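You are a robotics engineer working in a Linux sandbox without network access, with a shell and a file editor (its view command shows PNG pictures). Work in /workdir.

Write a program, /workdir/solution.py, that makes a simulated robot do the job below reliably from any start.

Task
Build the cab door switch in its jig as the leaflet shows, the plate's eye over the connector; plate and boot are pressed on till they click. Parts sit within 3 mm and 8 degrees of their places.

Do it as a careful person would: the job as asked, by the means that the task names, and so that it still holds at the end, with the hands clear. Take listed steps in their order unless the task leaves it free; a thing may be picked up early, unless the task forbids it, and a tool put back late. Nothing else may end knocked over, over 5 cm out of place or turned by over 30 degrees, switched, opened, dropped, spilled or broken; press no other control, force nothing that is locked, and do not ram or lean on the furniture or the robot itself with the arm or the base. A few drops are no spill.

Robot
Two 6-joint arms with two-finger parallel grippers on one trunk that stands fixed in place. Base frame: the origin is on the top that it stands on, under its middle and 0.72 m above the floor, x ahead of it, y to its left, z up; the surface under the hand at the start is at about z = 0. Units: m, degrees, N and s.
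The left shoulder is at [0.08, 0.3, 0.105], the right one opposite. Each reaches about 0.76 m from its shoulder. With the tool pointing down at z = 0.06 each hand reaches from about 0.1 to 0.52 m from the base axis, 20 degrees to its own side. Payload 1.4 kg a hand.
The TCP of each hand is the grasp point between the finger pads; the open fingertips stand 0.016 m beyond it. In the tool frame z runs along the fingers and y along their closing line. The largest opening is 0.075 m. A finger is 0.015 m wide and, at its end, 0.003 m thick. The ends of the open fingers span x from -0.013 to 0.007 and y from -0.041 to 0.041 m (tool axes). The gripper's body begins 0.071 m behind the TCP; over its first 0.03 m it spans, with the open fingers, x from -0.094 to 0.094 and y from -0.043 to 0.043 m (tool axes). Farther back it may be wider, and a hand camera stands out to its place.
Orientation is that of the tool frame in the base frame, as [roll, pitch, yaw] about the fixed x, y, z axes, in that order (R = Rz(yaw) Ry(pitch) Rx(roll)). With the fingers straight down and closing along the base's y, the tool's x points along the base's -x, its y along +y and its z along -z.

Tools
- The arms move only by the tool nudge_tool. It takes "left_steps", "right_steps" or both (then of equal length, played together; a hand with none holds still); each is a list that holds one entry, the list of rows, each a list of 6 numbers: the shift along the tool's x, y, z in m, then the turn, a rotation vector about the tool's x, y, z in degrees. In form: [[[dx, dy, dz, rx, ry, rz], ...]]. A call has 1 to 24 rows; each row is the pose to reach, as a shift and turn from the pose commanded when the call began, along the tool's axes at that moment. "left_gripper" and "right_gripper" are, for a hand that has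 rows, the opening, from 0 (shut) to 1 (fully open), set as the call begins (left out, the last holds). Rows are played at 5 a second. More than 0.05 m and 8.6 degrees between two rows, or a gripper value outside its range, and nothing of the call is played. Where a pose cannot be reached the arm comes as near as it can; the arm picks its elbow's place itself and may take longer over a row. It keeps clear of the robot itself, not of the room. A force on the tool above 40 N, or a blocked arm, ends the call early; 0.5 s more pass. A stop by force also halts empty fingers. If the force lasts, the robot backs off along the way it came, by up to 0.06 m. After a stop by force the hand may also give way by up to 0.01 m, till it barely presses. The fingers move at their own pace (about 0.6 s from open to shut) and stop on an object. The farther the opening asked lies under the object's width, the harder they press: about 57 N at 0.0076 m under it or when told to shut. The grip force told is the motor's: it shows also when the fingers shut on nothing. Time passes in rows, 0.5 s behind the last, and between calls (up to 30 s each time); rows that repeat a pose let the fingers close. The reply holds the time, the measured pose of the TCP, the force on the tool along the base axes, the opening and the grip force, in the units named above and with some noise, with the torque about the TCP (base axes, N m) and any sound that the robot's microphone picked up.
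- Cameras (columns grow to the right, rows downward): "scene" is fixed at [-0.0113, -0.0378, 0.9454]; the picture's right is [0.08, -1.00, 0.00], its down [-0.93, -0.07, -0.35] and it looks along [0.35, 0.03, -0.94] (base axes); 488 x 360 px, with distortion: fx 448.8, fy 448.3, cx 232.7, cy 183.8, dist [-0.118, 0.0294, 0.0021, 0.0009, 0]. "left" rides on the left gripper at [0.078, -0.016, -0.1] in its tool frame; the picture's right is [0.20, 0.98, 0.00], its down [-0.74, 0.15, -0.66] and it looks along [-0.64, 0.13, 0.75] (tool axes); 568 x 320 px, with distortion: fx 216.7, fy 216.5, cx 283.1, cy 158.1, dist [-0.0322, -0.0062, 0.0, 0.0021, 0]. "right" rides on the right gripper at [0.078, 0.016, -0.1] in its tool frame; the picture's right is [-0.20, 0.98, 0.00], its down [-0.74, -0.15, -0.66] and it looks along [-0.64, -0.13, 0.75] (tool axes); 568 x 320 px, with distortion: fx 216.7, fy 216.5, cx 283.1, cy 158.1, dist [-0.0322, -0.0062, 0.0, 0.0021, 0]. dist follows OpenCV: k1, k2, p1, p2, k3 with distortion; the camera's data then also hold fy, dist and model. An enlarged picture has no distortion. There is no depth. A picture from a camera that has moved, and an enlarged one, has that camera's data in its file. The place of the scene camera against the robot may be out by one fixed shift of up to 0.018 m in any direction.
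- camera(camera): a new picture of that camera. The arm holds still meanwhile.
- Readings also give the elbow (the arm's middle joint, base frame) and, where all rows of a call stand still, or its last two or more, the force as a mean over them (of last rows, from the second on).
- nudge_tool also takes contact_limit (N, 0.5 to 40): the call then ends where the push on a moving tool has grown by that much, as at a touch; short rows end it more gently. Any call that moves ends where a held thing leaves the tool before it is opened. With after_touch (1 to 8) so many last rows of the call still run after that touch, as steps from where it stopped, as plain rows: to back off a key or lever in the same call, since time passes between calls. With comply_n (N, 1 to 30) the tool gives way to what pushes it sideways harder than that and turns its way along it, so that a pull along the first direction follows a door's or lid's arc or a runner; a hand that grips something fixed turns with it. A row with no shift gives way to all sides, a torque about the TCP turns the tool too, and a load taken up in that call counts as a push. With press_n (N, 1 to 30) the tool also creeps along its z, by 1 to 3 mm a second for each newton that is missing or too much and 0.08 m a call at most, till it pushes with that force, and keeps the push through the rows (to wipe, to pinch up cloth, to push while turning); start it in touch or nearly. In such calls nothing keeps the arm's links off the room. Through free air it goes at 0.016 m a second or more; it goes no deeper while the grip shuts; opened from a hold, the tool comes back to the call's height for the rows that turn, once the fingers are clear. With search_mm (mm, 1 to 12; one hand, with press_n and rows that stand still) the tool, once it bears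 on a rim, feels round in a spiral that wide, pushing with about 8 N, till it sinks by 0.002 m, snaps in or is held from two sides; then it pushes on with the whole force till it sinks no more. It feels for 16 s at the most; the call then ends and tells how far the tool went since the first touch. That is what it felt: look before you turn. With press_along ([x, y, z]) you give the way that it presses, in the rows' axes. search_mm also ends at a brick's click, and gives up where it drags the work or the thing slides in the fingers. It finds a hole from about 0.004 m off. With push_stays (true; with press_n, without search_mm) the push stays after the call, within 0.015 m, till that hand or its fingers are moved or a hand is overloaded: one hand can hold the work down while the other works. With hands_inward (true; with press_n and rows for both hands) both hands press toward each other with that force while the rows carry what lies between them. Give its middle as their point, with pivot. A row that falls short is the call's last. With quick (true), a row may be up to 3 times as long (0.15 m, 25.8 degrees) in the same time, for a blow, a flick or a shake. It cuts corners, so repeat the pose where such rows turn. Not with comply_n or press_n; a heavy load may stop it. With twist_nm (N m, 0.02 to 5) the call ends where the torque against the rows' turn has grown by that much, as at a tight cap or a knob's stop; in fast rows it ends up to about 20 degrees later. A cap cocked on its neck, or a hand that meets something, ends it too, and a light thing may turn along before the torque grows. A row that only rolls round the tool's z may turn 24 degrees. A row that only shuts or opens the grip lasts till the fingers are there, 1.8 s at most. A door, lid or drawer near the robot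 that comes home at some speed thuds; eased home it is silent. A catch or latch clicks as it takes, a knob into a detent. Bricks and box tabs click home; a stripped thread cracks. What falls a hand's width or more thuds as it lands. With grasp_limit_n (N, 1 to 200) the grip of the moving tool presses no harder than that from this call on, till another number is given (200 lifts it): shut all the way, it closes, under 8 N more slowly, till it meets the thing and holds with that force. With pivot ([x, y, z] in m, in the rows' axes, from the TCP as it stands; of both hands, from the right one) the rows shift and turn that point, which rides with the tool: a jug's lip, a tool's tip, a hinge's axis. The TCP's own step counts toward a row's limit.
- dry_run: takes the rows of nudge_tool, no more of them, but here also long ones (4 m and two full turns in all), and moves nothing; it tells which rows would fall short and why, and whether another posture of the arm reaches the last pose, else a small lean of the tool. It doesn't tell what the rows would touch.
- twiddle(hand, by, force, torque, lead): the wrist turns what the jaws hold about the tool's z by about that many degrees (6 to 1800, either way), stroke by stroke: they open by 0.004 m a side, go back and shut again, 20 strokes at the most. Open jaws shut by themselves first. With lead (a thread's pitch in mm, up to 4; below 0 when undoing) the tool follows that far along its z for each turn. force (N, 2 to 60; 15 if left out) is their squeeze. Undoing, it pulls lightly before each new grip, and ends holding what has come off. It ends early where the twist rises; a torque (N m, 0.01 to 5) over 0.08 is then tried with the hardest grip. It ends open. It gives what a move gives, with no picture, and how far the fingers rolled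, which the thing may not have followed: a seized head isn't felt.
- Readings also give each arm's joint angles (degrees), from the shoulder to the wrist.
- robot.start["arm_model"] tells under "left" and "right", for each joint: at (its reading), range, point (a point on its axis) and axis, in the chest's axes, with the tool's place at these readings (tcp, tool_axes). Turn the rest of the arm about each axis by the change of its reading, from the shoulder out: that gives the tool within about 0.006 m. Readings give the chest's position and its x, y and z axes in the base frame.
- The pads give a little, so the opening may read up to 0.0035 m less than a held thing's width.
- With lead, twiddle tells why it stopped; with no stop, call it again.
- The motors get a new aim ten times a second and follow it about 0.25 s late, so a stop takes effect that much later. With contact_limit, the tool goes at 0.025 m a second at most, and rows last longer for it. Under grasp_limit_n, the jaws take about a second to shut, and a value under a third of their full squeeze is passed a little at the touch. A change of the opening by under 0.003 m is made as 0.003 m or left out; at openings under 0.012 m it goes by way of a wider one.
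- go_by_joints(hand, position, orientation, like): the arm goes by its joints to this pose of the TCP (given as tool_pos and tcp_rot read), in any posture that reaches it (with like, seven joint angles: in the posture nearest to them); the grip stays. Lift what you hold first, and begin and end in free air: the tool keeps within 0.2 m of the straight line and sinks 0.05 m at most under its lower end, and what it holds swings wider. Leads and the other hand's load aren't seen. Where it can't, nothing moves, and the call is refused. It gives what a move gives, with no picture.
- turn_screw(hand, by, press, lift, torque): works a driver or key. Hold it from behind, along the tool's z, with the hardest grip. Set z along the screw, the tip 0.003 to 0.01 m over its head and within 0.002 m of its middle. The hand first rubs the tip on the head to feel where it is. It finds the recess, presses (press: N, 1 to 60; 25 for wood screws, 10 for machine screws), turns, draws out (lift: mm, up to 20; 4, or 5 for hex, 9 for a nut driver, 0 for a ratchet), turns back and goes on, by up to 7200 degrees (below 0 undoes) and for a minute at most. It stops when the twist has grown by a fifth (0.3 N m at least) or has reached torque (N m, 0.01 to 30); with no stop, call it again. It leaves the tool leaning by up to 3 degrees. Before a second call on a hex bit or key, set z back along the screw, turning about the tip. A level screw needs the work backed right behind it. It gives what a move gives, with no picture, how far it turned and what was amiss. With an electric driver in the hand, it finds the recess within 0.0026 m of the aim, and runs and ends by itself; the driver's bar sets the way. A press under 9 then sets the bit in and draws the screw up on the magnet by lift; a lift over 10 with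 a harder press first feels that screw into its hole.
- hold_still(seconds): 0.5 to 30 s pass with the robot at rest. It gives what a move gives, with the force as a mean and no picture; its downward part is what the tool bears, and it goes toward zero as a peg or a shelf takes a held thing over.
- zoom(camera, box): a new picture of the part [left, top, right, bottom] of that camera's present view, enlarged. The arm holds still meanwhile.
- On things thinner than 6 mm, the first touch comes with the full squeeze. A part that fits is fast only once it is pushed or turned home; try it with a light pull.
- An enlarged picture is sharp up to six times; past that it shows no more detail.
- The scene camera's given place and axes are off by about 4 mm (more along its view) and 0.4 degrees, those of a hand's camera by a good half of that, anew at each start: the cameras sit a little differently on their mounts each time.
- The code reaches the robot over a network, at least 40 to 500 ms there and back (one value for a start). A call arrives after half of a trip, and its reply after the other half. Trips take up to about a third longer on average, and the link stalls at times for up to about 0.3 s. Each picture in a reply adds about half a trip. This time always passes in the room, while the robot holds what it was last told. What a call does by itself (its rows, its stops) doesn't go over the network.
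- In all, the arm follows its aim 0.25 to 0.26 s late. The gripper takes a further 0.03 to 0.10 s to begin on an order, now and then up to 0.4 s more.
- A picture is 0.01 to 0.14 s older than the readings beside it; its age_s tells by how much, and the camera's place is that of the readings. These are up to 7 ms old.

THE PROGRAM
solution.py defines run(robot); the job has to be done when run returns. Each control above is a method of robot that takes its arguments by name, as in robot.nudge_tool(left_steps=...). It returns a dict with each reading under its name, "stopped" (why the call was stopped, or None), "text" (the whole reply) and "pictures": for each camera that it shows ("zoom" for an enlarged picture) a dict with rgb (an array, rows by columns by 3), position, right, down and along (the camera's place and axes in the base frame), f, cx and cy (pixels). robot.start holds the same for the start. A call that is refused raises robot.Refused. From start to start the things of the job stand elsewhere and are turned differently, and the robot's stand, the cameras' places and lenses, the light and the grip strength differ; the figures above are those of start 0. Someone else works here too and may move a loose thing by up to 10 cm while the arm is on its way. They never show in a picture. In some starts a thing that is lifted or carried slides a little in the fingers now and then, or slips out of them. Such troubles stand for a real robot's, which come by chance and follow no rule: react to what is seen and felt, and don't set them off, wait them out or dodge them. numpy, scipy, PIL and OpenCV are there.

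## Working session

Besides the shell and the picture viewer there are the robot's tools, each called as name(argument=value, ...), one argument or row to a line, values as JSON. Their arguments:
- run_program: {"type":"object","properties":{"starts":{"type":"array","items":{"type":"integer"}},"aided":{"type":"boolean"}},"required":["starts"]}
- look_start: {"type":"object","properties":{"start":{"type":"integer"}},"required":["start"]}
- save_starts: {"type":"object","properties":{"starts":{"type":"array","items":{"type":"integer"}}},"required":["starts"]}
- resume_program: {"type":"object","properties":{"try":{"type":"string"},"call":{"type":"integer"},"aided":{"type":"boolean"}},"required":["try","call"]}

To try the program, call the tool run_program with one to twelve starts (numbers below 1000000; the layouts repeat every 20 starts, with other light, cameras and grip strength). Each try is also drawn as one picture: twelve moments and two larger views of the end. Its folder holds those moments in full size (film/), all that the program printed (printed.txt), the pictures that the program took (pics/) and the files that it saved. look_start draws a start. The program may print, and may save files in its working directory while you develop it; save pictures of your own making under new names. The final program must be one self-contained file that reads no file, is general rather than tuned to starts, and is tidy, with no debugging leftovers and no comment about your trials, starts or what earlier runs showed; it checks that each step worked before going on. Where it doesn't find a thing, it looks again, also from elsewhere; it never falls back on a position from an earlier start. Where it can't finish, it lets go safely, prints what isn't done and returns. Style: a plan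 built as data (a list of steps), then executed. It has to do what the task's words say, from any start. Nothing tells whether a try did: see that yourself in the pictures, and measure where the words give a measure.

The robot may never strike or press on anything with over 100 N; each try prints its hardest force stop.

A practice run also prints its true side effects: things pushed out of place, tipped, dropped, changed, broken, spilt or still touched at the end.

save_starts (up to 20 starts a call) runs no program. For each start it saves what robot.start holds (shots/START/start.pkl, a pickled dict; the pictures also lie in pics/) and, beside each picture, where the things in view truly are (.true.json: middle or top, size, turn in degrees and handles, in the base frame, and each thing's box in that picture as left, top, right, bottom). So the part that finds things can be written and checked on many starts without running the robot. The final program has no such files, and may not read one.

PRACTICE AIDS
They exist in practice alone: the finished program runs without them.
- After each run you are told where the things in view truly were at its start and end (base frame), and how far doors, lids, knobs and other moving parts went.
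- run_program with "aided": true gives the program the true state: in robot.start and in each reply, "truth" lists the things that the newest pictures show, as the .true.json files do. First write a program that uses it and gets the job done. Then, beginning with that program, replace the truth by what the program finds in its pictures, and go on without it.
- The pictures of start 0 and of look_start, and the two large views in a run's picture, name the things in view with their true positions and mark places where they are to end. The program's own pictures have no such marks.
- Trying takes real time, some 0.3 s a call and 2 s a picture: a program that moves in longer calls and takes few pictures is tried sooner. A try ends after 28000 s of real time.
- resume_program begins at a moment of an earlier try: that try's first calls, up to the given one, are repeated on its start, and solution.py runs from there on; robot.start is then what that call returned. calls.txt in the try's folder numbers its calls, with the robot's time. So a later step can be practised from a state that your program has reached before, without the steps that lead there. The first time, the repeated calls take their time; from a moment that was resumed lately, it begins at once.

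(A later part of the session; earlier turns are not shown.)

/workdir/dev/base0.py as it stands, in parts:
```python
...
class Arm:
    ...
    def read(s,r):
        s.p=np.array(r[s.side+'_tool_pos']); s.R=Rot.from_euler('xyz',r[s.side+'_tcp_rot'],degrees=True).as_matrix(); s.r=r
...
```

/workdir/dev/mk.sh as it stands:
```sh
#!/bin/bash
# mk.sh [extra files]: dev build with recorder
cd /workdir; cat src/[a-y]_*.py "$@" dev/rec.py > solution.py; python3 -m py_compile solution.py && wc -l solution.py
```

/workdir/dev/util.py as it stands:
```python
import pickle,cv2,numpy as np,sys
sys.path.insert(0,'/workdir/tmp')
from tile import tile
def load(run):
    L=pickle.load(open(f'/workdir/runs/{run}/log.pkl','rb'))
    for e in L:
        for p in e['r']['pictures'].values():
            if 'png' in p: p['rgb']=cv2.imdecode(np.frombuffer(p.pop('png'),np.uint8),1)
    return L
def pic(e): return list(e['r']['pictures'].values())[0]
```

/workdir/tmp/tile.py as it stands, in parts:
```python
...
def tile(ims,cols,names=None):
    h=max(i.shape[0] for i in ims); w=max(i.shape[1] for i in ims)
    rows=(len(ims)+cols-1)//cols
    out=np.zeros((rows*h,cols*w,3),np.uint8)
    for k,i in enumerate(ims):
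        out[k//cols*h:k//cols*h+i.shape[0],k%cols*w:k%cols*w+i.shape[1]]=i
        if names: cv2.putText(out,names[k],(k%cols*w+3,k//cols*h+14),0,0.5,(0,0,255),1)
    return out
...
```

save_starts(
  starts=[460,461,462,463,464,465,466,467,468,469,470,471,472,473,474,475,476,477,478,479],
)

```text
shots/460: start.pkl, pics/000_scene.true.json, pics/000_right.true.json, pics/000_left.true.json
shots/461: start.pkl, pics/000_scene.true.json, pics/000_right.true.json, pics/000_left.true.json
shots/462: start.pkl, pics/000_scene.true.json, pics/000_right.true.json, pics/000_left.true.json
shots/463: start.pkl, pics/000_scene.true.json, pics/000_right.true.json, pics/000_left.true.json
shots/464: start.pkl, pics/000_scene.true.json, pics/000_right.true.json, pics/000_left.true.json
shots/465: start.pkl, pics/000_scene.true.json, pics/000_right.true.json, pics/000_left.true.json
shots/466: start.pkl, pics/000_scene.true.json, pics/000_right.true.json, pics/000_left.true.json
shots/467: start.pkl, pics/000_scene.true.json, pics/000_right.true.json, pics/000_left.true.json
shots/468: start.pkl, pics/000_scene.true.json, pics/000_right.true.json, pics/000_left.true.json
shots/469: start.pkl, pics/000_scene.true.json, pics/000_right.true.json, pics/000_left.true.json
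shots/470: start.pkl, pics/000_scene.true.json, pics/000_right.true.json, pics/000_left.true.json
shots/471: start.pkl, pics/000_scene.true.json, pics/000_right.true.json, pics/000_left.true.json
shots/472: start.pkl, pics/000_scene.true.json, pics/000_right.true.json, pics/000_left.true.json
shots/473: start.pkl, pics/000_scene.true.json, pics/000_right.true.json, pics/000_left.true.json
shots/474: start.pkl, pics/000_scene.true.json, pics/000_right.true.json, pics/000_left.true.json
shots/475: start.pkl, pics/000_scene.true.json, pics/000_right.true.json, pics/000_left.true.json
shots/476: start.pkl, pics/000_scene.true.json, pics/000_right.true.json, pics/000_left.true.json
shots/477: start.pkl, pics/000_scene.true.json, pics/000_right.true.json, pics/000_left.true.json
shots/478: start.pkl, pics/000_scene.true.json, pics/000_right.true.json, pics/000_left.true.json
shots/479: start.pkl, pics/000_scene.true.json, pics/000_right.true.json, pics/000_left.true.json
```

save_starts(
  starts=[480,481,482,483,484,485,486,487,488,489,490,491,492,493,494,495,496,497,498,499],
)

```text
shots/480: start.pkl, pics/000_scene.true.json, pics/000_right.true.json, pics/000_left.true.json
shots/481: start.pkl, pics/000_scene.true.json, pics/000_right.true.json, pics/000_left.true.json
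shots/482: start.pkl, pics/000_scene.true.json, pics/000_right.true.json, pics/000_left.true.json
shots/483: start.pkl, pics/000_scene.true.json, pics/000_right.true.json, pics/000_left.true.json
shots/484: start.pkl, pics/000_scene.true.json, pics/000_right.true.json, pics/000_left.true.json
shots/485: start.pkl, pics/000_scene.true.json, pics/000_right.true.json, pics/000_left.true.json
shots/486: start.pkl, pics/000_scene.true.json, pics/000_right.true.json, pics/000_left.true.json
shots/487: start.pkl, pics/000_scene.true.json, pics/000_right.true.json, pics/000_left.true.json
shots/488: start.pkl, pics/000_scene.true.json, pics/000_right.true.json, pics/000_left.true.json
shots/489: start.pkl, pics/000_scene.true.json, pics/000_right.true.json, pics/000_left.true.json
shots/490: start.pkl, pics/000_scene.true.json, pics/000_right.true.json, pics/000_left.true.json
shots/491: start.pkl, pics/000_scene.true.json, pics/000_right.true.json, pics/000_left.true.json
shots/492: start.pkl, pics/000_scene.true.json, pics/000_right.true.json, pics/000_left.true.json
shots/493: start.pkl, pics/000_scene.true.json, pics/000_right.true.json, pics/000_left.true.json
shots/494: start.pkl, pics/000_scene.true.json, pics/000_right.true.json, pics/000_left.true.json
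shots/495: start.pkl, pics/000_scene.true.json, pics/000_right.true.json, pics/000_left.true.json
shots/496: start.pkl, pics/000_scene.true.json, pics/000_right.true.json, pics/000_left.true.json
shots/497: start.pkl, pics/000_scene.true.json, pics/000_right.true.json, pics/000_left.true.json
shots/498: start.pkl, pics/000_scene.true.json, pics/000_right.true.json, pics/000_left.true.json
shots/499: start.pkl, pics/000_scene.true.json, pics/000_right.true.json, pics/000_left.true.json
```

save_starts(
  starts=[500,501,502,503,504,505,506,507,508,509,510,511,512,513,514,515,516,517,518,308],
)

```text
shots/500: start.pkl, pics/000_scene.true.json, pics/000_right.true.json, pics/000_left.true.json
shots/501: start.pkl, pics/000_scene.true.json, pics/000_right.true.json, pics/000_left.true.json
shots/502: start.pkl, pics/000_scene.true.json, pics/000_right.true.json, pics/000_left.true.json
shots/503: start.pkl, pics/000_scene.true.json, pics/000_right.true.json, pics/000_left.true.json
shots/504: start.pkl, pics/000_scene.true.json, pics/000_right.true.json, pics/000_left.true.json
shots/505: start.pkl, pics/000_scene.true.json, pics/000_right.true.json, pics/000_left.true.json
shots/506: start.pkl, pics/000_scene.true.json, pics/000_right.true.json, pics/000_left.true.json
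shots/507: start.pkl, pics/000_scene.true.json, pics/000_right.true.json, pics/000_left.true.json
shots/508: start.pkl, pics/000_scene.true.json, pics/000_right.true.json, pics/000_left.true.json
shots/509: start.pkl, pics/000_scene.true.json, pics/000_right.true.json, pics/000_left.true.json
shots/510: start.pkl, pics/000_scene.true.json, pics/000_right.true.json, pics/000_left.true.json
shots/511: start.pkl, pics/000_scene.true.json, pics/000_right.true.json, pics/000_left.true.json
shots/512: start.pkl, pics/000_scene.true.json, pics/000_right.true.json, pics/000_left.true.json
shots/513: start.pkl, pics/000_scene.true.json, pics/000_right.true.json, pics/000_left.true.json
shots/514: start.pkl, pics/000_scene.true.json, pics/000_right.true.json, pics/000_left.true.json
shots/515: start.pkl, pics/000_scene.true.json, pics/000_right.true.json, pics/000_left.true.json
shots/516: start.pkl, pics/000_scene.true.json, pics/000_right.true.json, pics/000_left.true.json
shots/517: start.pkl, pics/000_scene.true.json, pics/000_right.true.json, pics/000_left.true.json
shots/518: start.pkl, pics/000_scene.true.json, pics/000_right.true.json, pics/000_left.true.json
shots/308: start.pkl, pics/000_scene.true.json, pics/000_right.true.json, pics/000_left.true.json
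```

```bash
cd /workdir; python3 tmp/c5.py 2>&1 | tail -12
```

```text
280
L [-0.16 -0.08  0.01  0.09  0.19] low 467R:-0.29 500L:-0.23 18R:-0.20 478R:-0.18 high 486L:0.25 10L:0.24 490L:0.22 515L:0.19
rb [-0.14 -0.06 -0.    0.04  0.1 ] low 515R:-0.17 451R:-0.16 457R:-0.15 458L:-0.15 high 308L:0.34 409R:0.12 422R:0.12 13R:0.11
g [-0.03 -0.02 -0.01  0.    0.01] low 308L:-0.05 453L:-0.03 428L:-0.03 415R:-0.03 high 451R:0.03 441R:0.02 518R:0.02 407L:0.01
noise [0.26 0.32 0.47 0.72 0.96] low 498R:0.20 517R:0.22 480R:0.22 433R:0.24 high 439L:1.04 18R:1.03 484L:1.02 401L:0.97
sharp [1.94 2.11 2.31 2.53 2.69] low 469L:1.83 507L:1.89 517R:1.90 415L:1.91 high 418R:2.77 422L:2.73 508L:2.71 400R:2.70
sat [0.   0.   0.   0.02 0.18] low 0L:0.00 1R:0.00 10R:0.00 8R:0.00 high 17L:0.30 1L:0.25 308L:0.22 482L:0.21
matL [5.01 5.06 5.13 5.21 5.28] low 12R:4.98 456L:4.99 479L:4.99 453L:5.00 high 17L:5.35 17R:5.34 426R:5.29 433L:5.29
matrb [-0.68 -0.62 -0.58 -0.54 -0.47] low 9R:-0.71 469R:-0.70 449R:-0.70 507R:-0.70 high 17L:-0.44 430L:-0.45 13L:-0.45 513L:-0.46
matg [0.11 0.13 0.14 0.15 0.16] low 414R:0.10 442R:0.10 17R:0.10 422R:0.11 high 429R:0.17 509R:0.17 409R:0.16 17L:0.16
```

```bash
cd /workdir; bash dev/mk.sh
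```

```text
2255 solution.py
```

run_program(
  starts=[308,467,500,486,515,469,439,305,306,309],
  aided=true,
)

```text
start 308: the program ran to its end; ended at 831 s after 460 calls; force stops 0; side effects: none; picture: runs/045_start308/film.png
truly, at the start (base frame, m): brown switch housing middle [0.132, -0.221, 0.018], turned -50.0 degrees; coil spring middle [0.277, -0.191, 0.013], turned -92.0 degrees; white plunger middle [0.194, 0.122, 0.015], turned -78.0 degrees; steel switch plate middle [0.162, 0.016, 0.006], turned 130.0 degrees; black rubber boot middle [0.32, -0.301, 0.011], turned -77.0 degrees; boot tip middle [0.328, 0.28, 0.018], slid to 0.0 (shut 0.0, open 0.004); grey switch cover middle [0.342, 0.281, 0.008], turned 6.0 degrees; red thumb screw middle [0.368, 0.39, 0.024], turned -90.0 degrees; boot tip middle [0.338, 0.21, 0.018], slid to 0.0 (shut 0.0, open 0.004); grey switch cover middle [0.351, 0.206, 0.008], turned -16.0 degrees; red thumb screw middle [0.368, 0.43, 0.024], turned -90.0 degrees; screw holder middle [0.368, 0.45, 0.008], turned -90.0 degrees; red thumb screw middle [0.368, 0.47, 0.024], turned -90.0 degrees; leaflet middle [0.537, 0.45, 0.133], turned -90.0 degrees; grey switch cover middle [0.241, 0.208, 0.008], turned 11.0 degrees; boot tip middle [0.228, 0.205, 0.018], slid to 0.0 (shut 0.0, open 0.004)
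truly, at the end (base frame, m): brown switch housing middle [0.268, -0.038, 0.03], turned -90.0 degrees; steel switch plate middle [0.268, -0.048, 0.047], turned -90.0 degrees; black rubber boot middle [0.268, -0.03, 0.061], turned 23.0 degrees; grey switch cover middle [0.232, 0.273, 0.008], turned -10.0 degrees; boot tip middle [0.328, 0.28, 0.018], slid to 0.0 (shut 0.0, open 0.004); grey switch cover middle [0.342, 0.281, 0.008], turned 6.0 degrees; red thumb screw middle [0.368, 0.39, 0.024], turned -90.0 degrees; red thumb screw middle [0.368, 0.43, 0.024], turned -90.0 degrees; boot tip middle [0.338, 0.21, 0.018], slid to 0.0 (shut 0.0, open 0.004); grey switch cover middle [0.351, 0.206, 0.008], turned -16.0 degrees; red thumb screw middle [0.368, 0.47, 0.024], turned -90.0 degrees; screw holder middle [0.368, 0.45, 0.008], turned -90.0 degrees; small kit board middle [0.288, 0.095, 0.011], turned -90.0 degrees; leaflet middle [0.537, 0.45, 0.133], turned -90.0 degrees; switch carrier middle [0.293, 0.65, 0.008], turned -90.0 degrees; blue door switch middle [0.315, 0.641, 0.018], turned -90.0 degrees
truly, parts that move: boot tip slides from 0 (shut) to 4 (open) mm: 0 at the start, 0 to 0 on the way, 0 at the end
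EXC 0 troubles 4 The switch is built.
calls 461 pics 138 cpu 130

start 467: the program ran to its end; ended at 535 s after 315 calls; force stops 0; side effects: none; picture: runs/045_start467/film.png
truly, at the start (base frame, m): brown switch housing middle [0.351, -0.065, 0.018], turned 75.0 degrees; coil spring middle [0.295, 0.11, 0.013], turned -103.0 degrees; white plunger middle [0.17, -0.136, 0.015], turned 75.0 degrees; steel switch plate middle [0.122, 0.203, 0.015], turned -90.0 degrees; black rubber boot middle [0.084, -0.048, 0.011], turned -33.0 degrees; grey switch cover middle [0.301, 0.306, 0.008], turned -16.0 degrees; boot tip middle [0.288, 0.31, 0.018], slid to 0.0 (shut 0.0, open 0.004); boot tip middle [0.278, 0.38, 0.018], slid to 0.0 (shut 0.0, open 0.004); grey switch cover middle [0.292, 0.381, 0.008], turned 6.0 degrees; grey switch cover middle [0.191, 0.308, 0.008], turned 11.0 degrees; small kit board middle [0.168, 0.176, 0.011], turned -81.0 degrees; leaflet middle [0.501, -0.053, 0.133], turned -89.0 degrees; grey switch cover middle [0.182, 0.373, 0.008], turned -10.0 degrees; red thumb screw middle [0.318, 0.49, 0.024], turned -90.0 degrees; red thumb screw middle [0.318, 0.53, 0.024], turned -90.0 degrees; leaflet middle [0.487, 0.55, 0.133], turned -90.0 degrees
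truly, at the end (base frame, m): brown switch housing middle [0.218, 0.062, 0.03], turned -90.0 degrees; coil spring middle [0.218, 0.07, 0.031], turned -121.0 degrees; steel switch plate middle [0.218, 0.052, 0.047], turned -91.0 degrees; black rubber boot middle [0.218, 0.07, 0.061], turned -18.0 degrees; grey switch cover middle [0.191, 0.308, 0.008], turned 11.0 degrees; boot tip middle [0.278, 0.38, 0.018], slid to 0.0 (shut 0.0, open 0.004); boot tip middle [0.288, 0.31, 0.018], slid to 0.0 (shut 0.0, open 0.004); grey switch cover middle [0.182, 0.373, 0.008], turned -10.0 degrees; grey switch cover middle [0.292, 0.381, 0.008], turned 6.0 degrees; grey switch cover middle [0.301, 0.306, 0.008], turned -16.0 degrees; red thumb screw middle [0.318, 0.49, 0.024], turned -90.0 degrees; small kit board middle [0.168, 0.175, 0.011], turned -81.0 degrees; red thumb screw middle [0.318, 0.53, 0.024], turned -90.0 degrees; screw holder middle [0.318, 0.55, 0.008], turned -90.0 degrees; red thumb screw middle [0.318, 0.57, 0.024], turned -90.0 degrees; leaflet middle [0.487, 0.55, 0.133], turned -90.0 degrees
truly, parts that move: boot tip slides from 0 (shut) to 4 (open) mm: 0 at the start, 0 to 0 on the way, 0 at the end
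EXC 0 troubles 0 The switch is built.
calls 316 pics 96 cpu 199

start 500: the program ran to its end; ended at 447 s after 271 calls; force stops 0; side effects: none; picture: runs/045_start500/film.png
truly, at the start (base frame, m): brown switch housing middle [0.293, -0.046, 0.018], turned -62.0 degrees; coil spring middle [0.441, 0.177, 0.013], turned -111.0 degrees; white plunger middle [0.44, 0.074, 0.015], turned -130.0 degrees; steel switch plate middle [0.186, -0.009, 0.006], turned -108.0 degrees; black rubber boot middle [0.169, -0.113, 0.011], turned -22.0 degrees; boot tip middle [0.388, 0.31, 0.018], slid to 0.0 (shut 0.0, open 0.004); grey switch cover middle [0.401, 0.306, 0.008], turned -16.0 degrees; boot tip middle [0.378, 0.38, 0.018], slid to 0.0 (shut 0.0, open 0.004); grey switch cover middle [0.392, 0.381, 0.008], turned 6.0 degrees; grey switch cover middle [0.291, 0.308, 0.008], turned 11.0 degrees; small kit board middle [0.338, 0.195, 0.011], turned -90.0 degrees; grey switch cover middle [0.282, 0.373, 0.008], turned -10.0 degrees; red thumb screw middle [0.418, 0.49, 0.024], turned -90.0 degrees; red thumb screw middle [0.418, 0.53, 0.024], turned -90.0 degrees; screw holder middle [0.418, 0.55, 0.008], turned -90.0 degrees; red thumb screw middle [0.418, 0.57, 0.024], turned -90.0 degrees
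truly, at the end (base frame, m): brown switch housing middle [0.318, 0.062, 0.03], turned -90.0 degrees; coil spring middle [0.318, 0.07, 0.031], turned -67.0 degrees; white plunger middle [0.318, 0.069, 0.052], turned -85.0 degrees; steel switch plate middle [0.318, 0.052, 0.047], turned -90.0 degrees; black rubber boot middle [0.318, 0.07, 0.061], turned 22.0 degrees; grey switch cover middle [0.282, 0.373, 0.008], turned -10.0 degrees; grey switch cover middle [0.291, 0.308, 0.008], turned 11.0 degrees; boot tip middle [0.378, 0.38, 0.018], slid to 0.0 (shut 0.0, open 0.004); boot tip middle [0.388, 0.31, 0.018], slid to 0.0 (shut 0.0, open 0.004); grey switch cover middle [0.392, 0.381, 0.008], turned 6.0 degrees; small kit board middle [0.338, 0.195, 0.011], turned -90.0 degrees; grey switch cover middle [0.401, 0.306, 0.008], turned -16.0 degrees; red thumb screw middle [0.418, 0.49, 0.024], turned -90.0 degrees; red thumb screw middle [0.418, 0.53, 0.024], turned -90.0 degrees; screw holder middle [0.418, 0.55, 0.008], turned -90.0 degrees; red thumb screw middle [0.418, 0.57, 0.024], turned -90.0 degrees
truly, parts that move: boot tip slides from 0 (shut) to 4 (open) mm: 0 at the start, 0 to 0 on the way, 0 at the end
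EXC 0 troubles 0 The switch is built.
calls 272 pics 89 cpu 77

start 486: the program ran to its end; ended at 658 s after 359 calls; force stops 0; side effects: none; picture: runs/045_start486/film.png
truly, at the start (base frame, m): brown switch housing middle [0.288, -0.07, 0.018], turned -89.0 degrees; coil spring middle [0.336, 0.148, 0.007], turned -177.0 degrees; white plunger middle [0.387, 0.003, 0.015], turned -106.0 degrees; steel switch plate middle [0.207, 0.006, 0.006], turned 92.0 degrees; black rubber boot middle [0.381, -0.101, 0.011], turned -21.0 degrees; boot tip middle [0.388, 0.31, 0.018], slid to 0.0 (shut 0.0, open 0.004); grey switch cover middle [0.401, 0.306, 0.008], turned -16.0 degrees; boot tip middle [0.378, 0.38, 0.018], slid to 0.0 (shut 0.0, open 0.004); grey switch cover middle [0.392, 0.381, 0.008], turned 6.0 degrees; grey switch cover middle [0.291, 0.308, 0.008], turned 11.0 degrees; small kit board middle [0.338, 0.195, 0.011], turned -90.0 degrees; grey switch cover middle [0.282, 0.373, 0.008], turned -10.0 degrees; red thumb screw middle [0.418, 0.49, 0.024], turned -90.0 degrees; red thumb screw middle [0.418, 0.53, 0.024], turned -90.0 degrees; screw holder middle [0.418, 0.55, 0.008], turned -90.0 degrees; red thumb screw middle [0.418, 0.57, 0.024], turned -90.0 degrees
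truly, at the end (base frame, m): brown switch housing middle [0.318, 0.062, 0.03], turned -90.0 degrees; coil spring middle [0.318, 0.071, 0.031], turned 87.0 degrees; white plunger middle [0.318, 0.071, 0.052], turned -91.0 degrees; steel switch plate middle [0.318, 0.052, 0.047], turned -90.0 degrees; black rubber boot middle [0.318, 0.07, 0.061], turned 6.0 degrees; grey switch cover middle [0.282, 0.373, 0.008], turned -10.0 degrees; grey switch cover middle [0.291, 0.308, 0.008], turned 11.0 degrees; boot tip middle [0.378, 0.38, 0.018], slid to 0.0 (shut 0.0, open 0.004); boot tip middle [0.388, 0.31, 0.018], slid to 0.0 (shut 0.0, open 0.004); grey switch cover middle [0.392, 0.381, 0.008], turned 6.0 degrees; small kit board middle [0.338, 0.195, 0.011], turned -90.0 degrees; grey switch cover middle [0.401, 0.306, 0.008], turned -16.0 degrees; red thumb screw middle [0.418, 0.49, 0.024], turned -90.0 degrees; red thumb screw middle [0.418, 0.53, 0.024], turned -90.0 degrees; screw holder middle [0.418, 0.55, 0.008], turned -90.0 degrees; red thumb screw middle [0.418, 0.57, 0.024], turned -90.0 degrees
truly, parts that move: boot tip slides from 0 (shut) to 4 (open) mm: 0 at the start, 0 to 0 on the way, 0 at the end
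EXC 0 troubles 2 The switch is built.
calls 360 pics 110 cpu 122

start 515: the program ran to its end; ended at 468 s after 316 calls; force stops 0; side effects: none; picture: runs/045_start515/film.png
truly, at the start (base frame, m): brown switch housing middle [0.227, 0.099, 0.018], turned -75.0 degrees; coil spring middle [0.207, 0.04, 0.013], turned 28.0 degrees; white plunger middle [0.402, 0.021, 0.015], turned -163.0 degrees; steel switch plate middle [0.406, -0.046, 0.006], turned 94.0 degrees; black rubber boot middle [0.302, -0.092, 0.011], turned 58.0 degrees; boot tip middle [0.388, 0.26, 0.018], slid to 0.0 (shut 0.0, open 0.004); boot tip middle [0.378, 0.33, 0.018], slid to 0.0 (shut 0.0, open 0.004); grey switch cover middle [0.401, 0.256, 0.008], turned -16.0 degrees; grey switch cover middle [0.392, 0.331, 0.008], turned 6.0 degrees; grey switch cover middle [0.291, 0.258, 0.008], turned 11.0 degrees; grey switch cover middle [0.282, 0.323, 0.008], turned -10.0 degrees; boot tip middle [0.268, 0.325, 0.018], slid to 0.0 (shut 0.0, open 0.004); red thumb screw middle [0.418, 0.44, 0.024], turned -90.0 degrees; small kit board middle [0.338, 0.145, 0.011], turned -90.0 degrees; red thumb screw middle [0.418, 0.48, 0.024], turned -90.0 degrees; screw holder middle [0.418, 0.5, 0.008], turned -90.0 degrees
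truly, at the end (base frame, m): brown switch housing middle [0.318, 0.012, 0.03], turned -90.0 degrees; white plunger middle [0.317, 0.02, 0.052], turned -162.0 degrees; steel switch plate middle [0.317, 0.002, 0.047], turned -90.0 degrees; black rubber boot middle [0.318, 0.02, 0.061], turned 91.0 degrees; boot tip middle [0.268, 0.325, 0.018], slid to 0.0 (shut 0.0, open 0.004); grey switch cover middle [0.282, 0.323, 0.008], turned -10.0 degrees; grey switch cover middle [0.291, 0.258, 0.008], turned 11.0 degrees; boot tip middle [0.378, 0.33, 0.018], slid to 0.0 (shut 0.0, open 0.004); grey switch cover middle [0.392, 0.331, 0.008], turned 6.0 degrees; boot tip middle [0.388, 0.26, 0.018], slid to 0.0 (shut 0.0, open 0.004); grey switch cover middle [0.401, 0.256, 0.008], turned -16.0 degrees; red thumb screw middle [0.418, 0.44, 0.024], turned -90.0 degrees; small kit board middle [0.338, 0.145, 0.011], turned -90.0 degrees; red thumb screw middle [0.418, 0.48, 0.024], turned -90.0 degrees; screw holder middle [0.418, 0.5, 0.008], turned -90.0 degrees; red thumb screw middle [0.418, 0.52, 0.024], turned -90.0 degrees
truly, parts that move: boot tip slides from 0 (shut) to 4 (open) mm: 0 at the start, 0 to 0 on the way, 0 at the end
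EXC 0 troubles 1 The switch is built.
calls 317 pics 99 cpu 98

start 469: the program ran to its end; ended at 439 s after 280 calls; force stops 0; side effects: none; picture: runs/045_start469/film.png
truly, at the start (base frame, m): brown switch housing middle [0.167, -0.096, 0.018], turned 90.0 degrees; coil spring middle [0.152, 0.247, 0.013], turned -148.0 degrees; white plunger middle [0.338, 0.066, 0.015], turned 93.0 degrees; steel switch plate middle [0.115, 0.108, 0.006], turned -144.0 degrees; black rubber boot middle [0.314, 0.115, 0.011], turned -169.0 degrees; boot tip middle [0.288, 0.31, 0.018], slid to 0.0 (shut 0.0, open 0.004); grey switch cover middle [0.301, 0.306, 0.008], turned -16.0 degrees; boot tip middle [0.278, 0.38, 0.018], slid to 0.0 (shut 0.0, open 0.004); grey switch cover middle [0.292, 0.381, 0.008], turned 6.0 degrees; leaflet middle [0.488, 0.111, 0.133], turned -92.0 degrees; small kit board middle [0.238, 0.195, 0.011], turned -90.0 degrees; red thumb screw middle [0.318, 0.49, 0.024], turned -90.0 degrees; grey switch cover middle [0.191, 0.308, 0.008], turned 11.0 degrees; red thumb screw middle [0.318, 0.53, 0.024], turned -90.0 degrees; leaflet middle [0.493, 0.549, 0.133], turned -89.0 degrees; screw holder middle [0.318, 0.55, 0.008], turned -90.0 degrees
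truly, at the end (base frame, m): brown switch housing middle [0.218, 0.062, 0.03], turned -90.0 degrees; white plunger middle [0.218, 0.07, 0.052], turned 108.0 degrees; steel switch plate middle [0.217, 0.052, 0.047], turned -91.0 degrees; black rubber boot middle [0.218, 0.07, 0.061], turned -173.0 degrees; grey switch cover middle [0.191, 0.308, 0.008], turned 11.0 degrees; boot tip middle [0.288, 0.31, 0.018], slid to 0.0 (shut 0.0, open 0.004); boot tip middle [0.278, 0.38, 0.018], slid to 0.0 (shut 0.0, open 0.004); grey switch cover middle [0.182, 0.373, 0.008], turned -10.0 degrees; grey switch cover middle [0.292, 0.381, 0.008], turned 6.0 degrees; grey switch cover middle [0.301, 0.306, 0.008], turned -16.0 degrees; small kit board middle [0.238, 0.195, 0.011], turned -90.0 degrees; red thumb screw middle [0.318, 0.49, 0.024], turned -90.0 degrees; red thumb screw middle [0.318, 0.53, 0.024], turned -90.0 degrees; screw holder middle [0.318, 0.55, 0.008], turned -90.0 degrees; red thumb screw middle [0.318, 0.57, 0.024], turned -90.0 degrees; leaflet middle [0.493, 0.549, 0.133], turned -89.0 degrees
truly, parts that move: boot tip slides from 0 (shut) to 4 (open) mm: 0 at the start, 0 to 0 on the way, 0 at the end
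EXC 0 troubles 0 The switch is built.
calls 281 pics 90 cpu 87

start 439: the program ran to its end; ended at 471 s after 284 calls; force stops 0; side effects: none; picture: runs/045_start439/film.png
truly, at the start (base frame, m): brown switch housing middle [0.301, 0.081, 0.018], turned 7.0 degrees; coil spring middle [0.397, 0.099, 0.023], turned 20.0 degrees; white plunger middle [0.391, -0.045, 0.015], turned 87.0 degrees; steel switch plate middle [0.283, 0.151, 0.006], turned -136.0 degrees; black rubber boot middle [0.31, -0.154, 0.011], turned -70.0 degrees; boot tip middle [0.378, 0.28, 0.018], slid to 0.0 (shut 0.0, open 0.004); grey switch cover middle [0.392, 0.281, 0.008], turned 6.0 degrees; red thumb screw middle [0.418, 0.39, 0.024], turned -90.0 degrees; boot tip middle [0.325, 0.198, 0.018], slid to 0.0 (shut 0.0, open 0.004); grey switch cover middle [0.339, 0.196, 0.008], turned -9.0 degrees; red thumb screw middle [0.418, 0.43, 0.024], turned -90.0 degrees; grey switch cover middle [0.282, 0.273, 0.008], turned -10.0 degrees; screw holder middle [0.418, 0.45, 0.008], turned -90.0 degrees; red thumb screw middle [0.418, 0.47, 0.024], turned -90.0 degrees; grey switch cover middle [0.23, 0.185, 0.008], turned 18.0 degrees; boot tip middle [0.216, 0.18, 0.018], slid to 0.0 (shut 0.0, open 0.004)
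truly, at the end (base frame, m): brown switch housing middle [0.318, -0.038, 0.03], turned -90.0 degrees; coil spring middle [0.318, -0.03, 0.031], turned -19.0 degrees; white plunger middle [0.318, -0.03, 0.052], turned 83.0 degrees; steel switch plate middle [0.317, -0.048, 0.047], turned -92.0 degrees; black rubber boot middle [0.318, -0.03, 0.061], turned -44.0 degrees; grey switch cover middle [0.282, 0.273, 0.008], turned -10.0 degrees; boot tip middle [0.378, 0.28, 0.018], slid to 0.0 (shut 0.0, open 0.004); boot tip middle [0.325, 0.198, 0.018], slid to 0.0 (shut 0.0, open 0.004); grey switch cover middle [0.392, 0.281, 0.008], turned 6.0 degrees; grey switch cover middle [0.339, 0.196, 0.008], turned -9.0 degrees; red thumb screw middle [0.418, 0.39, 0.024], turned -90.0 degrees; red thumb screw middle [0.418, 0.43, 0.024], turned -90.0 degrees; red thumb screw middle [0.418, 0.47, 0.024], turned -90.0 degrees; screw holder middle [0.418, 0.45, 0.008], turned -90.0 degrees; small kit board middle [0.401, 0.083, 0.011], turned -84.0 degrees; switch plunger middle [0.321, 0.655, 0.038], slid to 0.0 (shut 0.0, open 0.008)
truly, parts that move: boot tip slides from 0 (shut) to 4 (open) mm: 0 at the start, 0 to 0 on the way, 0 at the end; switch plunger slides from 0 (shut) to 8 (open) mm: 0 at the start, 0 to 0 on the way, 0 at the end
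EXC 0 troubles 0 The switch is built.
calls 285 pics 93 cpu 95

start 305: the program ran to its end; ended at 545 s after 301 calls; force stops 0; side effects: none; picture: runs/045_start305/film.png
truly, at the start (base frame, m): brown switch housing middle [0.368, -0.103, 0.018], turned -93.0 degrees; coil spring middle [0.2, -0.153, 0.013], turned 41.0 degrees; white plunger middle [0.242, -0.219, 0.015], turned 52.0 degrees; steel switch plate middle [0.285, -0.03, 0.013], turned -1.0 degrees; black rubber boot middle [0.125, -0.127, 0.011], turned 109.0 degrees; red thumb screw middle [0.368, 0.34, 0.024], turned -90.0 degrees; red thumb screw middle [0.368, 0.38, 0.024], turned -90.0 degrees; boot tip middle [0.328, 0.23, 0.018], slid to 0.0 (shut 0.0, open 0.004); grey switch cover middle [0.342, 0.231, 0.008], turned 6.0 degrees; red thumb screw middle [0.368, 0.42, 0.024], turned -90.0 degrees; screw holder middle [0.368, 0.4, 0.008], turned -90.0 degrees; leaflet middle [0.537, 0.4, 0.133], turned -90.0 degrees; boot tip middle [0.338, 0.16, 0.018], slid to 0.0 (shut 0.0, open 0.004); grey switch cover middle [0.351, 0.156, 0.008], turned -16.0 degrees; grey switch cover middle [0.241, 0.158, 0.008], turned 11.0 degrees; leaflet middle [0.549, -0.074, 0.133], turned -85.0 degrees
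truly, at the end (base frame, m): brown switch housing middle [0.268, -0.088, 0.03], turned -90.0 degrees; steel switch plate middle [0.268, -0.098, 0.047], turned -90.0 degrees; black rubber boot middle [0.268, -0.08, 0.061], turned 105.0 degrees; red thumb screw middle [0.368, 0.34, 0.024], turned -90.0 degrees; red thumb screw middle [0.368, 0.38, 0.024], turned -90.0 degrees; boot tip middle [0.328, 0.23, 0.018], slid to 0.0 (shut 0.0, open 0.004); red thumb screw middle [0.368, 0.42, 0.024], turned -90.0 degrees; grey switch cover middle [0.342, 0.231, 0.008], turned 6.0 degrees; screw holder middle [0.368, 0.4, 0.008], turned -90.0 degrees; boot tip middle [0.338, 0.16, 0.018], slid to 0.0 (shut 0.0, open 0.004); grey switch cover middle [0.351, 0.156, 0.008], turned -16.0 degrees; blue door switch middle [0.271, 0.591, 0.018], turned -90.0 degrees; switch plunger middle [0.315, 0.605, 0.038], slid to 0.0 (shut 0.0, open 0.008); switch carrier middle [0.293, 0.6, 0.008], turned -90.0 degrees; blue door switch middle [0.315, 0.591, 0.018], turned -90.0 degrees; leaflet middle [0.537, 0.4, 0.133], turned -90.0 degrees
truly, parts that move: boot tip slides from 0 (shut) to 4 (open) mm: 0 at the start, 0 to 0 on the way, 0 at the end; switch plunger slides from 0 (shut) to 8 (open) mm: 0 at the start, 0 to 0 on the way, 0 at the end
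EXC 0 troubles 0 The switch is built.
calls 302 pics 96 cpu 104

start 306: the program ran to its end; ended at 539 s after 294 calls; force stops 0; side effects: none; picture: runs/045_start306/film.png
truly, at the start (base frame, m): brown switch housing middle [0.288, -0.07, 0.018], turned -89.0 degrees; coil spring middle [0.336, 0.148, 0.007], turned -177.0 degrees; white plunger middle [0.387, 0.003, 0.015], turned -106.0 degrees; steel switch plate middle [0.207, 0.006, 0.006], turned 92.0 degrees; black rubber boot middle [0.381, -0.101, 0.011], turned -21.0 degrees; boot tip middle [0.388, 0.31, 0.018], slid to 0.0 (shut 0.0, open 0.004); grey switch cover middle [0.401, 0.306, 0.008], turned -16.0 degrees; boot tip middle [0.378, 0.38, 0.018], slid to 0.0 (shut 0.0, open 0.004); grey switch cover middle [0.392, 0.381, 0.008], turned 6.0 degrees; grey switch cover middle [0.291, 0.308, 0.008], turned 11.0 degrees; small kit board middle [0.338, 0.195, 0.011], turned -90.0 degrees; grey switch cover middle [0.282, 0.373, 0.008], turned -10.0 degrees; red thumb screw middle [0.418, 0.49, 0.024], turned -90.0 degrees; red thumb screw middle [0.418, 0.53, 0.024], turned -90.0 degrees; screw holder middle [0.418, 0.55, 0.008], turned -90.0 degrees; red thumb screw middle [0.418, 0.57, 0.024], turned -90.0 degrees
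truly, at the end (base frame, m): brown switch housing middle [0.318, 0.062, 0.03], turned -90.0 degrees; coil spring middle [0.318, 0.07, 0.031], turned -33.0 degrees; white plunger middle [0.318, 0.069, 0.052], turned -91.0 degrees; steel switch plate middle [0.317, 0.052, 0.047], turned -91.0 degrees; black rubber boot middle [0.318, 0.07, 0.061], turned 2.0 degrees; grey switch cover middle [0.282, 0.373, 0.008], turned -10.0 degrees; grey switch cover middle [0.291, 0.308, 0.008], turned 11.0 degrees; boot tip middle [0.378, 0.38, 0.018], slid to 0.0 (shut 0.0, open 0.004); boot tip middle [0.388, 0.31, 0.018], slid to 0.0 (shut 0.0, open 0.004); grey switch cover middle [0.392, 0.381, 0.008], turned 6.0 degrees; small kit board middle [0.338, 0.195, 0.011], turned -90.0 degrees; grey switch cover middle [0.401, 0.306, 0.008], turned -16.0 degrees; red thumb screw middle [0.418, 0.49, 0.024], turned -90.0 degrees; red thumb screw middle [0.418, 0.53, 0.024], turned -90.0 degrees; screw holder middle [0.418, 0.55, 0.008], turned -90.0 degrees; red thumb screw middle [0.418, 0.57, 0.024], turned -90.0 degrees
truly, parts that move: boot tip slides from 0 (shut) to 4 (open) mm: 0 at the start, 0 to 0 on the way, 0 at the end
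EXC 0 troubles 0 The switch is built.
calls 295 pics 94 cpu 127

start 309: the program ran to its end; ended at 424 s after 280 calls; force stops 0; side effects: none; picture: runs/045_start309/film.png
truly, at the start (base frame, m): brown switch housing middle [0.167, -0.096, 0.018], turned 90.0 degrees; white plunger middle [0.338, 0.066, 0.015], turned 93.0 degrees; steel switch plate middle [0.115, 0.108, 0.006], turned -144.0 degrees; black rubber boot middle [0.314, 0.115, 0.011], turned -169.0 degrees; boot tip middle [0.288, 0.31, 0.018], slid to 0.0 (shut 0.0, open 0.004); grey switch cover middle [0.301, 0.306, 0.008], turned -16.0 degrees; boot tip middle [0.278, 0.38, 0.018], slid to 0.0 (shut 0.0, open 0.004); grey switch cover middle [0.292, 0.381, 0.008], turned 6.0 degrees; leaflet middle [0.488, 0.111, 0.133], turned -92.0 degrees; small kit board middle [0.238, 0.195, 0.011], turned -90.0 degrees; red thumb screw middle [0.318, 0.49, 0.024], turned -90.0 degrees; grey switch cover middle [0.191, 0.308, 0.008], turned 11.0 degrees; grey switch cover middle [0.182, 0.373, 0.008], turned -10.0 degrees; red thumb screw middle [0.318, 0.53, 0.024], turned -90.0 degrees; boot tip middle [0.168, 0.375, 0.018], slid to 0.0 (shut 0.0, open 0.004); leaflet middle [0.492, 0.549, 0.133], turned -89.0 degrees
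truly, at the end (base frame, m): brown switch housing middle [0.218, 0.062, 0.03], turned -90.0 degrees; white plunger middle [0.218, 0.07, 0.052], turned 113.0 degrees; steel switch plate middle [0.218, 0.052, 0.047], turned -91.0 degrees; black rubber boot middle [0.218, 0.07, 0.061], turned -166.0 degrees; boot tip middle [0.178, 0.305, 0.018], slid to 0.0 (shut 0.0, open 0.004); boot tip middle [0.168, 0.375, 0.018], slid to 0.0 (shut 0.0, open 0.004); grey switch cover middle [0.191, 0.308, 0.008], turned 11.0 degrees; boot tip middle [0.288, 0.31, 0.018], slid to 0.0 (shut 0.0, open 0.004); boot tip middle [0.278, 0.38, 0.018], slid to 0.0 (shut 0.0, open 0.004); grey switch cover middle [0.182, 0.373, 0.008], turned -10.0 degrees; grey switch cover middle [0.292, 0.381, 0.008], turned 6.0 degrees; grey switch cover middle [0.301, 0.306, 0.008], turned -16.0 degrees; small kit board middle [0.238, 0.195, 0.011], turned -90.0 degrees; red thumb screw middle [0.318, 0.49, 0.024], turned -90.0 degrees; red thumb screw middle [0.318, 0.53, 0.024], turned -90.0 degrees; screw holder middle [0.318, 0.55, 0.008], turned -90.0 degrees
truly, parts that move: boot tip slides from 0 (shut) to 4 (open) mm: 0 at the start, 0 to 0 on the way, 0 at the end
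EXC 0 troubles 0 The switch is built.
calls 281 pics 88 cpu 89
```

```bash
cd /workdir; for s in 308 486 515; do echo "== $s"; grep -v "candidates .* \[\]\|  miss\|  fit\|  watch\|dipped\|lowered\|    jig\|    press\|leaflet" runs/045_start$s/debug.txt | cut -c1-170 | grep -B5 -A3 "^  the \|^  no " | head -60; done
```

```text
== 308
    track 0.74 0.74 [-0.7 -0.5 -0.1 -0.7  0.5 -0.4]
  at grasp [-0.7 -0.1 -0.1  0.1  0.2  0.4] [ 0.4  0.1 -0.2]
  opening 27.3 32.4
set down housing 3.23 [ 183. -146.    0.] -30 0 from 0 pitch 25
   !! right stopped in row 5 (right hand): the held thing left the tool; the commanded pose is now the measured one 
  the housing has slipped out of the fingers
  candidates housing [(0.33, [172.0, -163.0, -5.0], 2), (0.29, [172.0, -164.0, -0.0], 2)]
  candidates housing [(0.79, [166.0, -174.0, 13.0], 91), (0.44, [181.0, -141.0, 12.0], 89)]
  examine housing [(0.75, [165.0, -172.0, 15.0], 91, -25), (0.48, [181.0, -140.0, 14.0], 89, -26)]
--
  at grasp [  0.2  -0.3 -12.8   0.1   0.   -0.2] [0.8 1.  0.6]
    track 0.79 0.79 [ 0.3 -0.3 -0.3  0.   0.1 -0. ]
  at grasp [-0.5 -0.3 -0.1 -0.  -0.1  0.2] [0.7 0.4 0.5]
  opening 27.1 32.8
   !! right stopped in row 14 (right hand): the held thing left the tool; the commanded pose is now the measured one 
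  the housing has slipped out of the fingers
  candidates housing [(0.73, [186.0, -84.0, 0.0], 1), (0.55, [186.0, -84.0, -0.0], 1)]
  examine housing [(0.67, [186.0, -82.0, 1.0], 0, -16), (0.64, [186.0, -82.0, 37.0], 180, -16)]
  examine housing [(0.75, [185.0, -83.0, 2.0], 0, -16), (0.68, [186.0, -82.0, 37.0], 180, -16)]
--
  at grasp [ -0.7   0.5 -10.2  -0.   -0.1  -0.1] [0.1 0.6 1.8]
    track 1 0.98 [-0.1 -0.1  0.8  0.  -0.2 -0.7]
  at grasp [ 0.5 -0.  -0.   0.  -0.1  0.1] [ 0.3 -0.1  1.3]
  opening 13.0 12.9
   !! right stopped in row 6 (right hand): the held thing left the tool; the commanded pose is now the measured one 
  the spring has slipped out of the fingers
  candidates spring [(0.64, [288.0, -162.0, 7.0], 89), (0.42, [295.0, -163.0, -0.0], 1)]
  examine spring [(0.84, [286.0, -157.0, 9.0], 88, -12), (0.27, [294.0, -161.0, 0.0], 1, 0)]
  examine spring [(0.74, [286.0, -157.0, 9.0], 88, -12), (0.32, [299.0, -162.0, -2.0], 1, 0)]
--
  at grasp [  0.9   0.5 -13.6  -0.1   0.2   0.1] [0.5 0.8 0.3]
    track 0.93 0.93 [-0.2  0.6 -0.4 -0.1 -0.   0. ]
  at grasp [-0.3 -0.5 -0.8  0.3  0.   0. ] [-0.3  0.5 -0.3]
  opening 22.2 3.5
   !! right stopped in row 12 (right hand): the held thing left the tool; the commanded pose is now the measured one 
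  the boot has slipped out of the fingers
sits boot None False
  candidates boot [(0.71, [292.0, -130.0, -2.0], 1)]
  examine boot [(0.72, [291.0, -129.0, -2.0], 1, 4), (0.42, [287.0, -128.0, 17.0], 177, 0)]
== 486
  examine spring [(0.92, [337.0, 131.0, 13.0], 93, -85), (0.57, [334.0, 143.0, -2.0], 0, 0)]
    track 1 0.73 [-3.   1.4 -1.  -0.1 -0.1 -3.3]
    track 1.0 0.71 [ 1.2  4.9 -2.4  0.8  1.8  1.3]
grasp spring right 1.43 [336. 134.  19.] tilt 40 head -267
    track 0.0 0.0 [0. 0. 0. 0. 0. 0.]
  the spring is no longer under the hand
  examine spring [(0.83, [335.0, 162.0, 11.0], 89, 92), (0.31, [321.0, 114.0, 31.0], 90, -88)]
  examine spring [(0.87, [335.0, 162.0, 11.0], 89, 92), (0.32, [321.0, 114.0, 31.0], 90, -88)]
    track 0.95 0.68 [-0.5 -0.7  0.6  0.1  0.   0.1]
    track 1 0.73 [-0.   0.2 -0.6  0.2  0.3  0.5]
grasp spring right 2.21 [330. 134.  24.] tilt 39 head -268
    track 0.0 0.0 [0. 0. 0. 0. 0. 0.]
  the spring is no longer under the hand
  examine spring [(0.86, [336.0, 161.0, 8.0], 90, -178)]
  examine spring [(0.83, [336.0, 161.0, 8.0], 90, -178), (0.43, [336.0, 147.0, -2.0], 2, 0)]
    track 0.98 0.7 [ 0.3 -0.3 -0.6  0.3  0.   0.3]
== 515
  candidates plunger [(0.86, [406.0, 25.0, -0.0], 2), (0.34, [269.0, 332.0, 2.0], 2)]
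  candidates plate [(0.77, [412.0, -60.0, 11.0], 12), (0.43, [411.0, -61.0, 11.0], 8)]
  candidates boot [(0.86, [306.0, -92.0, -1.0], 1), (0.27, [300.0, 132.0, 23.0], 2)]
put the housing into the pocket 63.0 80.9
  examine housing []
  the housing is not where it was seen
  candidates housing [(0.81, [171.0, 145.0, -0.0], 0), (0.56, [171.0, 145.0, -1.0], 0)]
  examine housing [(0.74, [172.0, 145.0, -0.0], 0, -79), (0.65, [172.0, 145.0, 35.0], 180, -79)]
  examine housing [(0.81, [172.0, 145.0, 1.0], 0, -79), (0.71, [172.0, 145.0, 36.0], 180, -79)]
```

View /workdir/runs/038_start306/film.png

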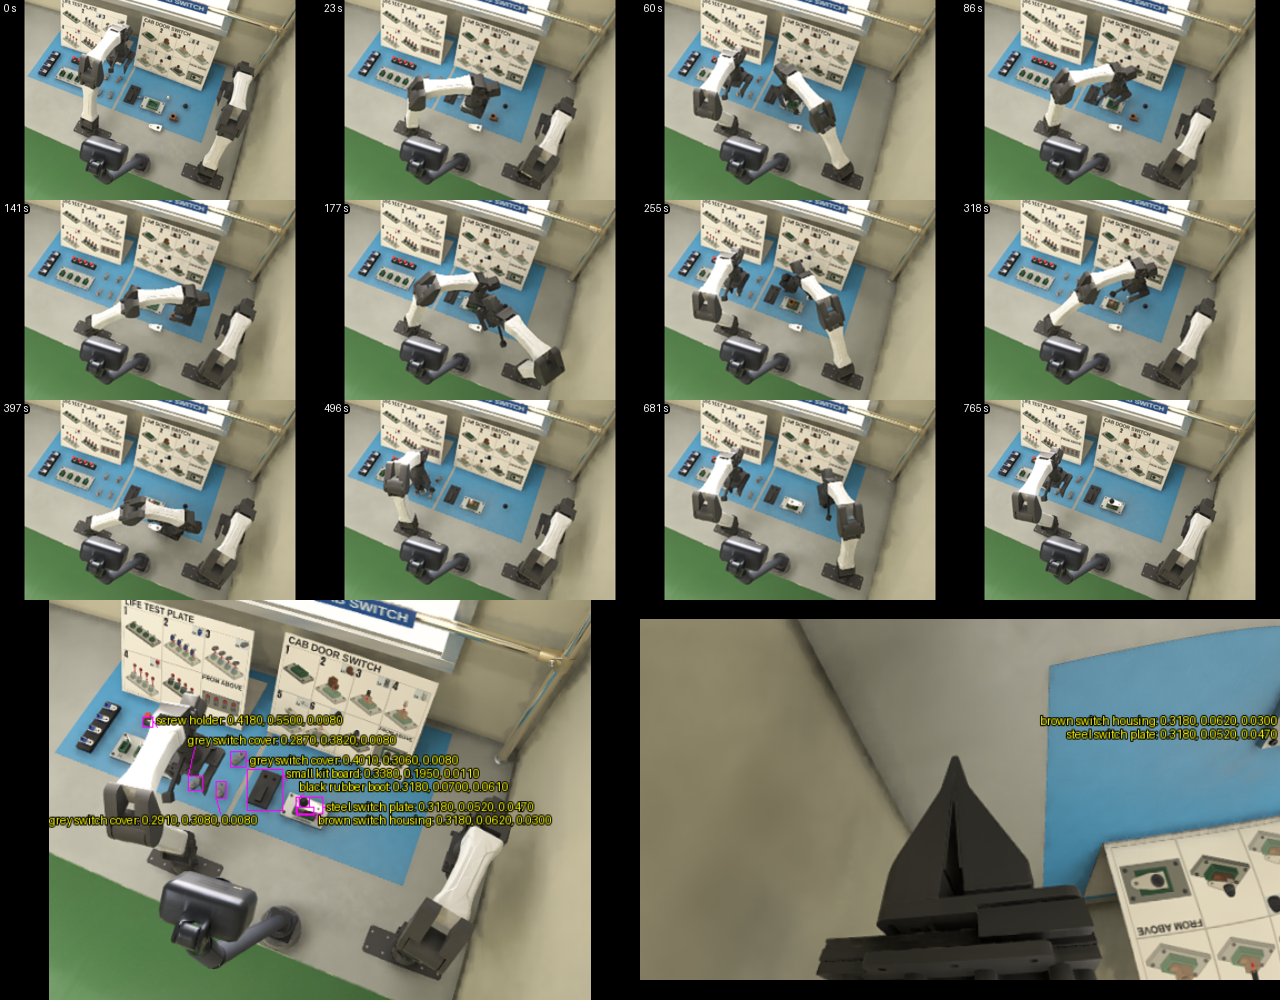

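```bash
cd /workdir; cat > tmp/v2.py <<'E'
# v2.py RUN t0 t1: the program's zoom pictures between two clock times
exec(open('/workdir/dev/lib.py').read())
run=sys.argv[1]; t0,t1=map(float,sys.argv[2:4]); step=int(sys.argv[4]) if len(sys.argv)>4 else 1
ts=[float(l.split()[1]) for l in open(f'/workdir/runs/{run}/calls.txt') if 'zoom' in l]
fs=sorted(glob.glob(f'/workdir/runs/{run}/pics/*_zoom.png'))
sel=[(t,f) for t,f in zip(ts,fs) if t0<=t<=t1][::step][:24]
cv2.imwrite('/workdir/tmp/a.png',tile([cv2.resize(cv2.imread(f),None,fx=0.6,fy=0.6,interpolation=cv2.INTER_AREA) for t,f in sel],4,[str(t) for t,f in sel])); print(len(sel))
E
rm tmp/a.png; python3 tmp/v2.py 038_start306 435 625 2>&1 | tail -3
```

```text
24
```

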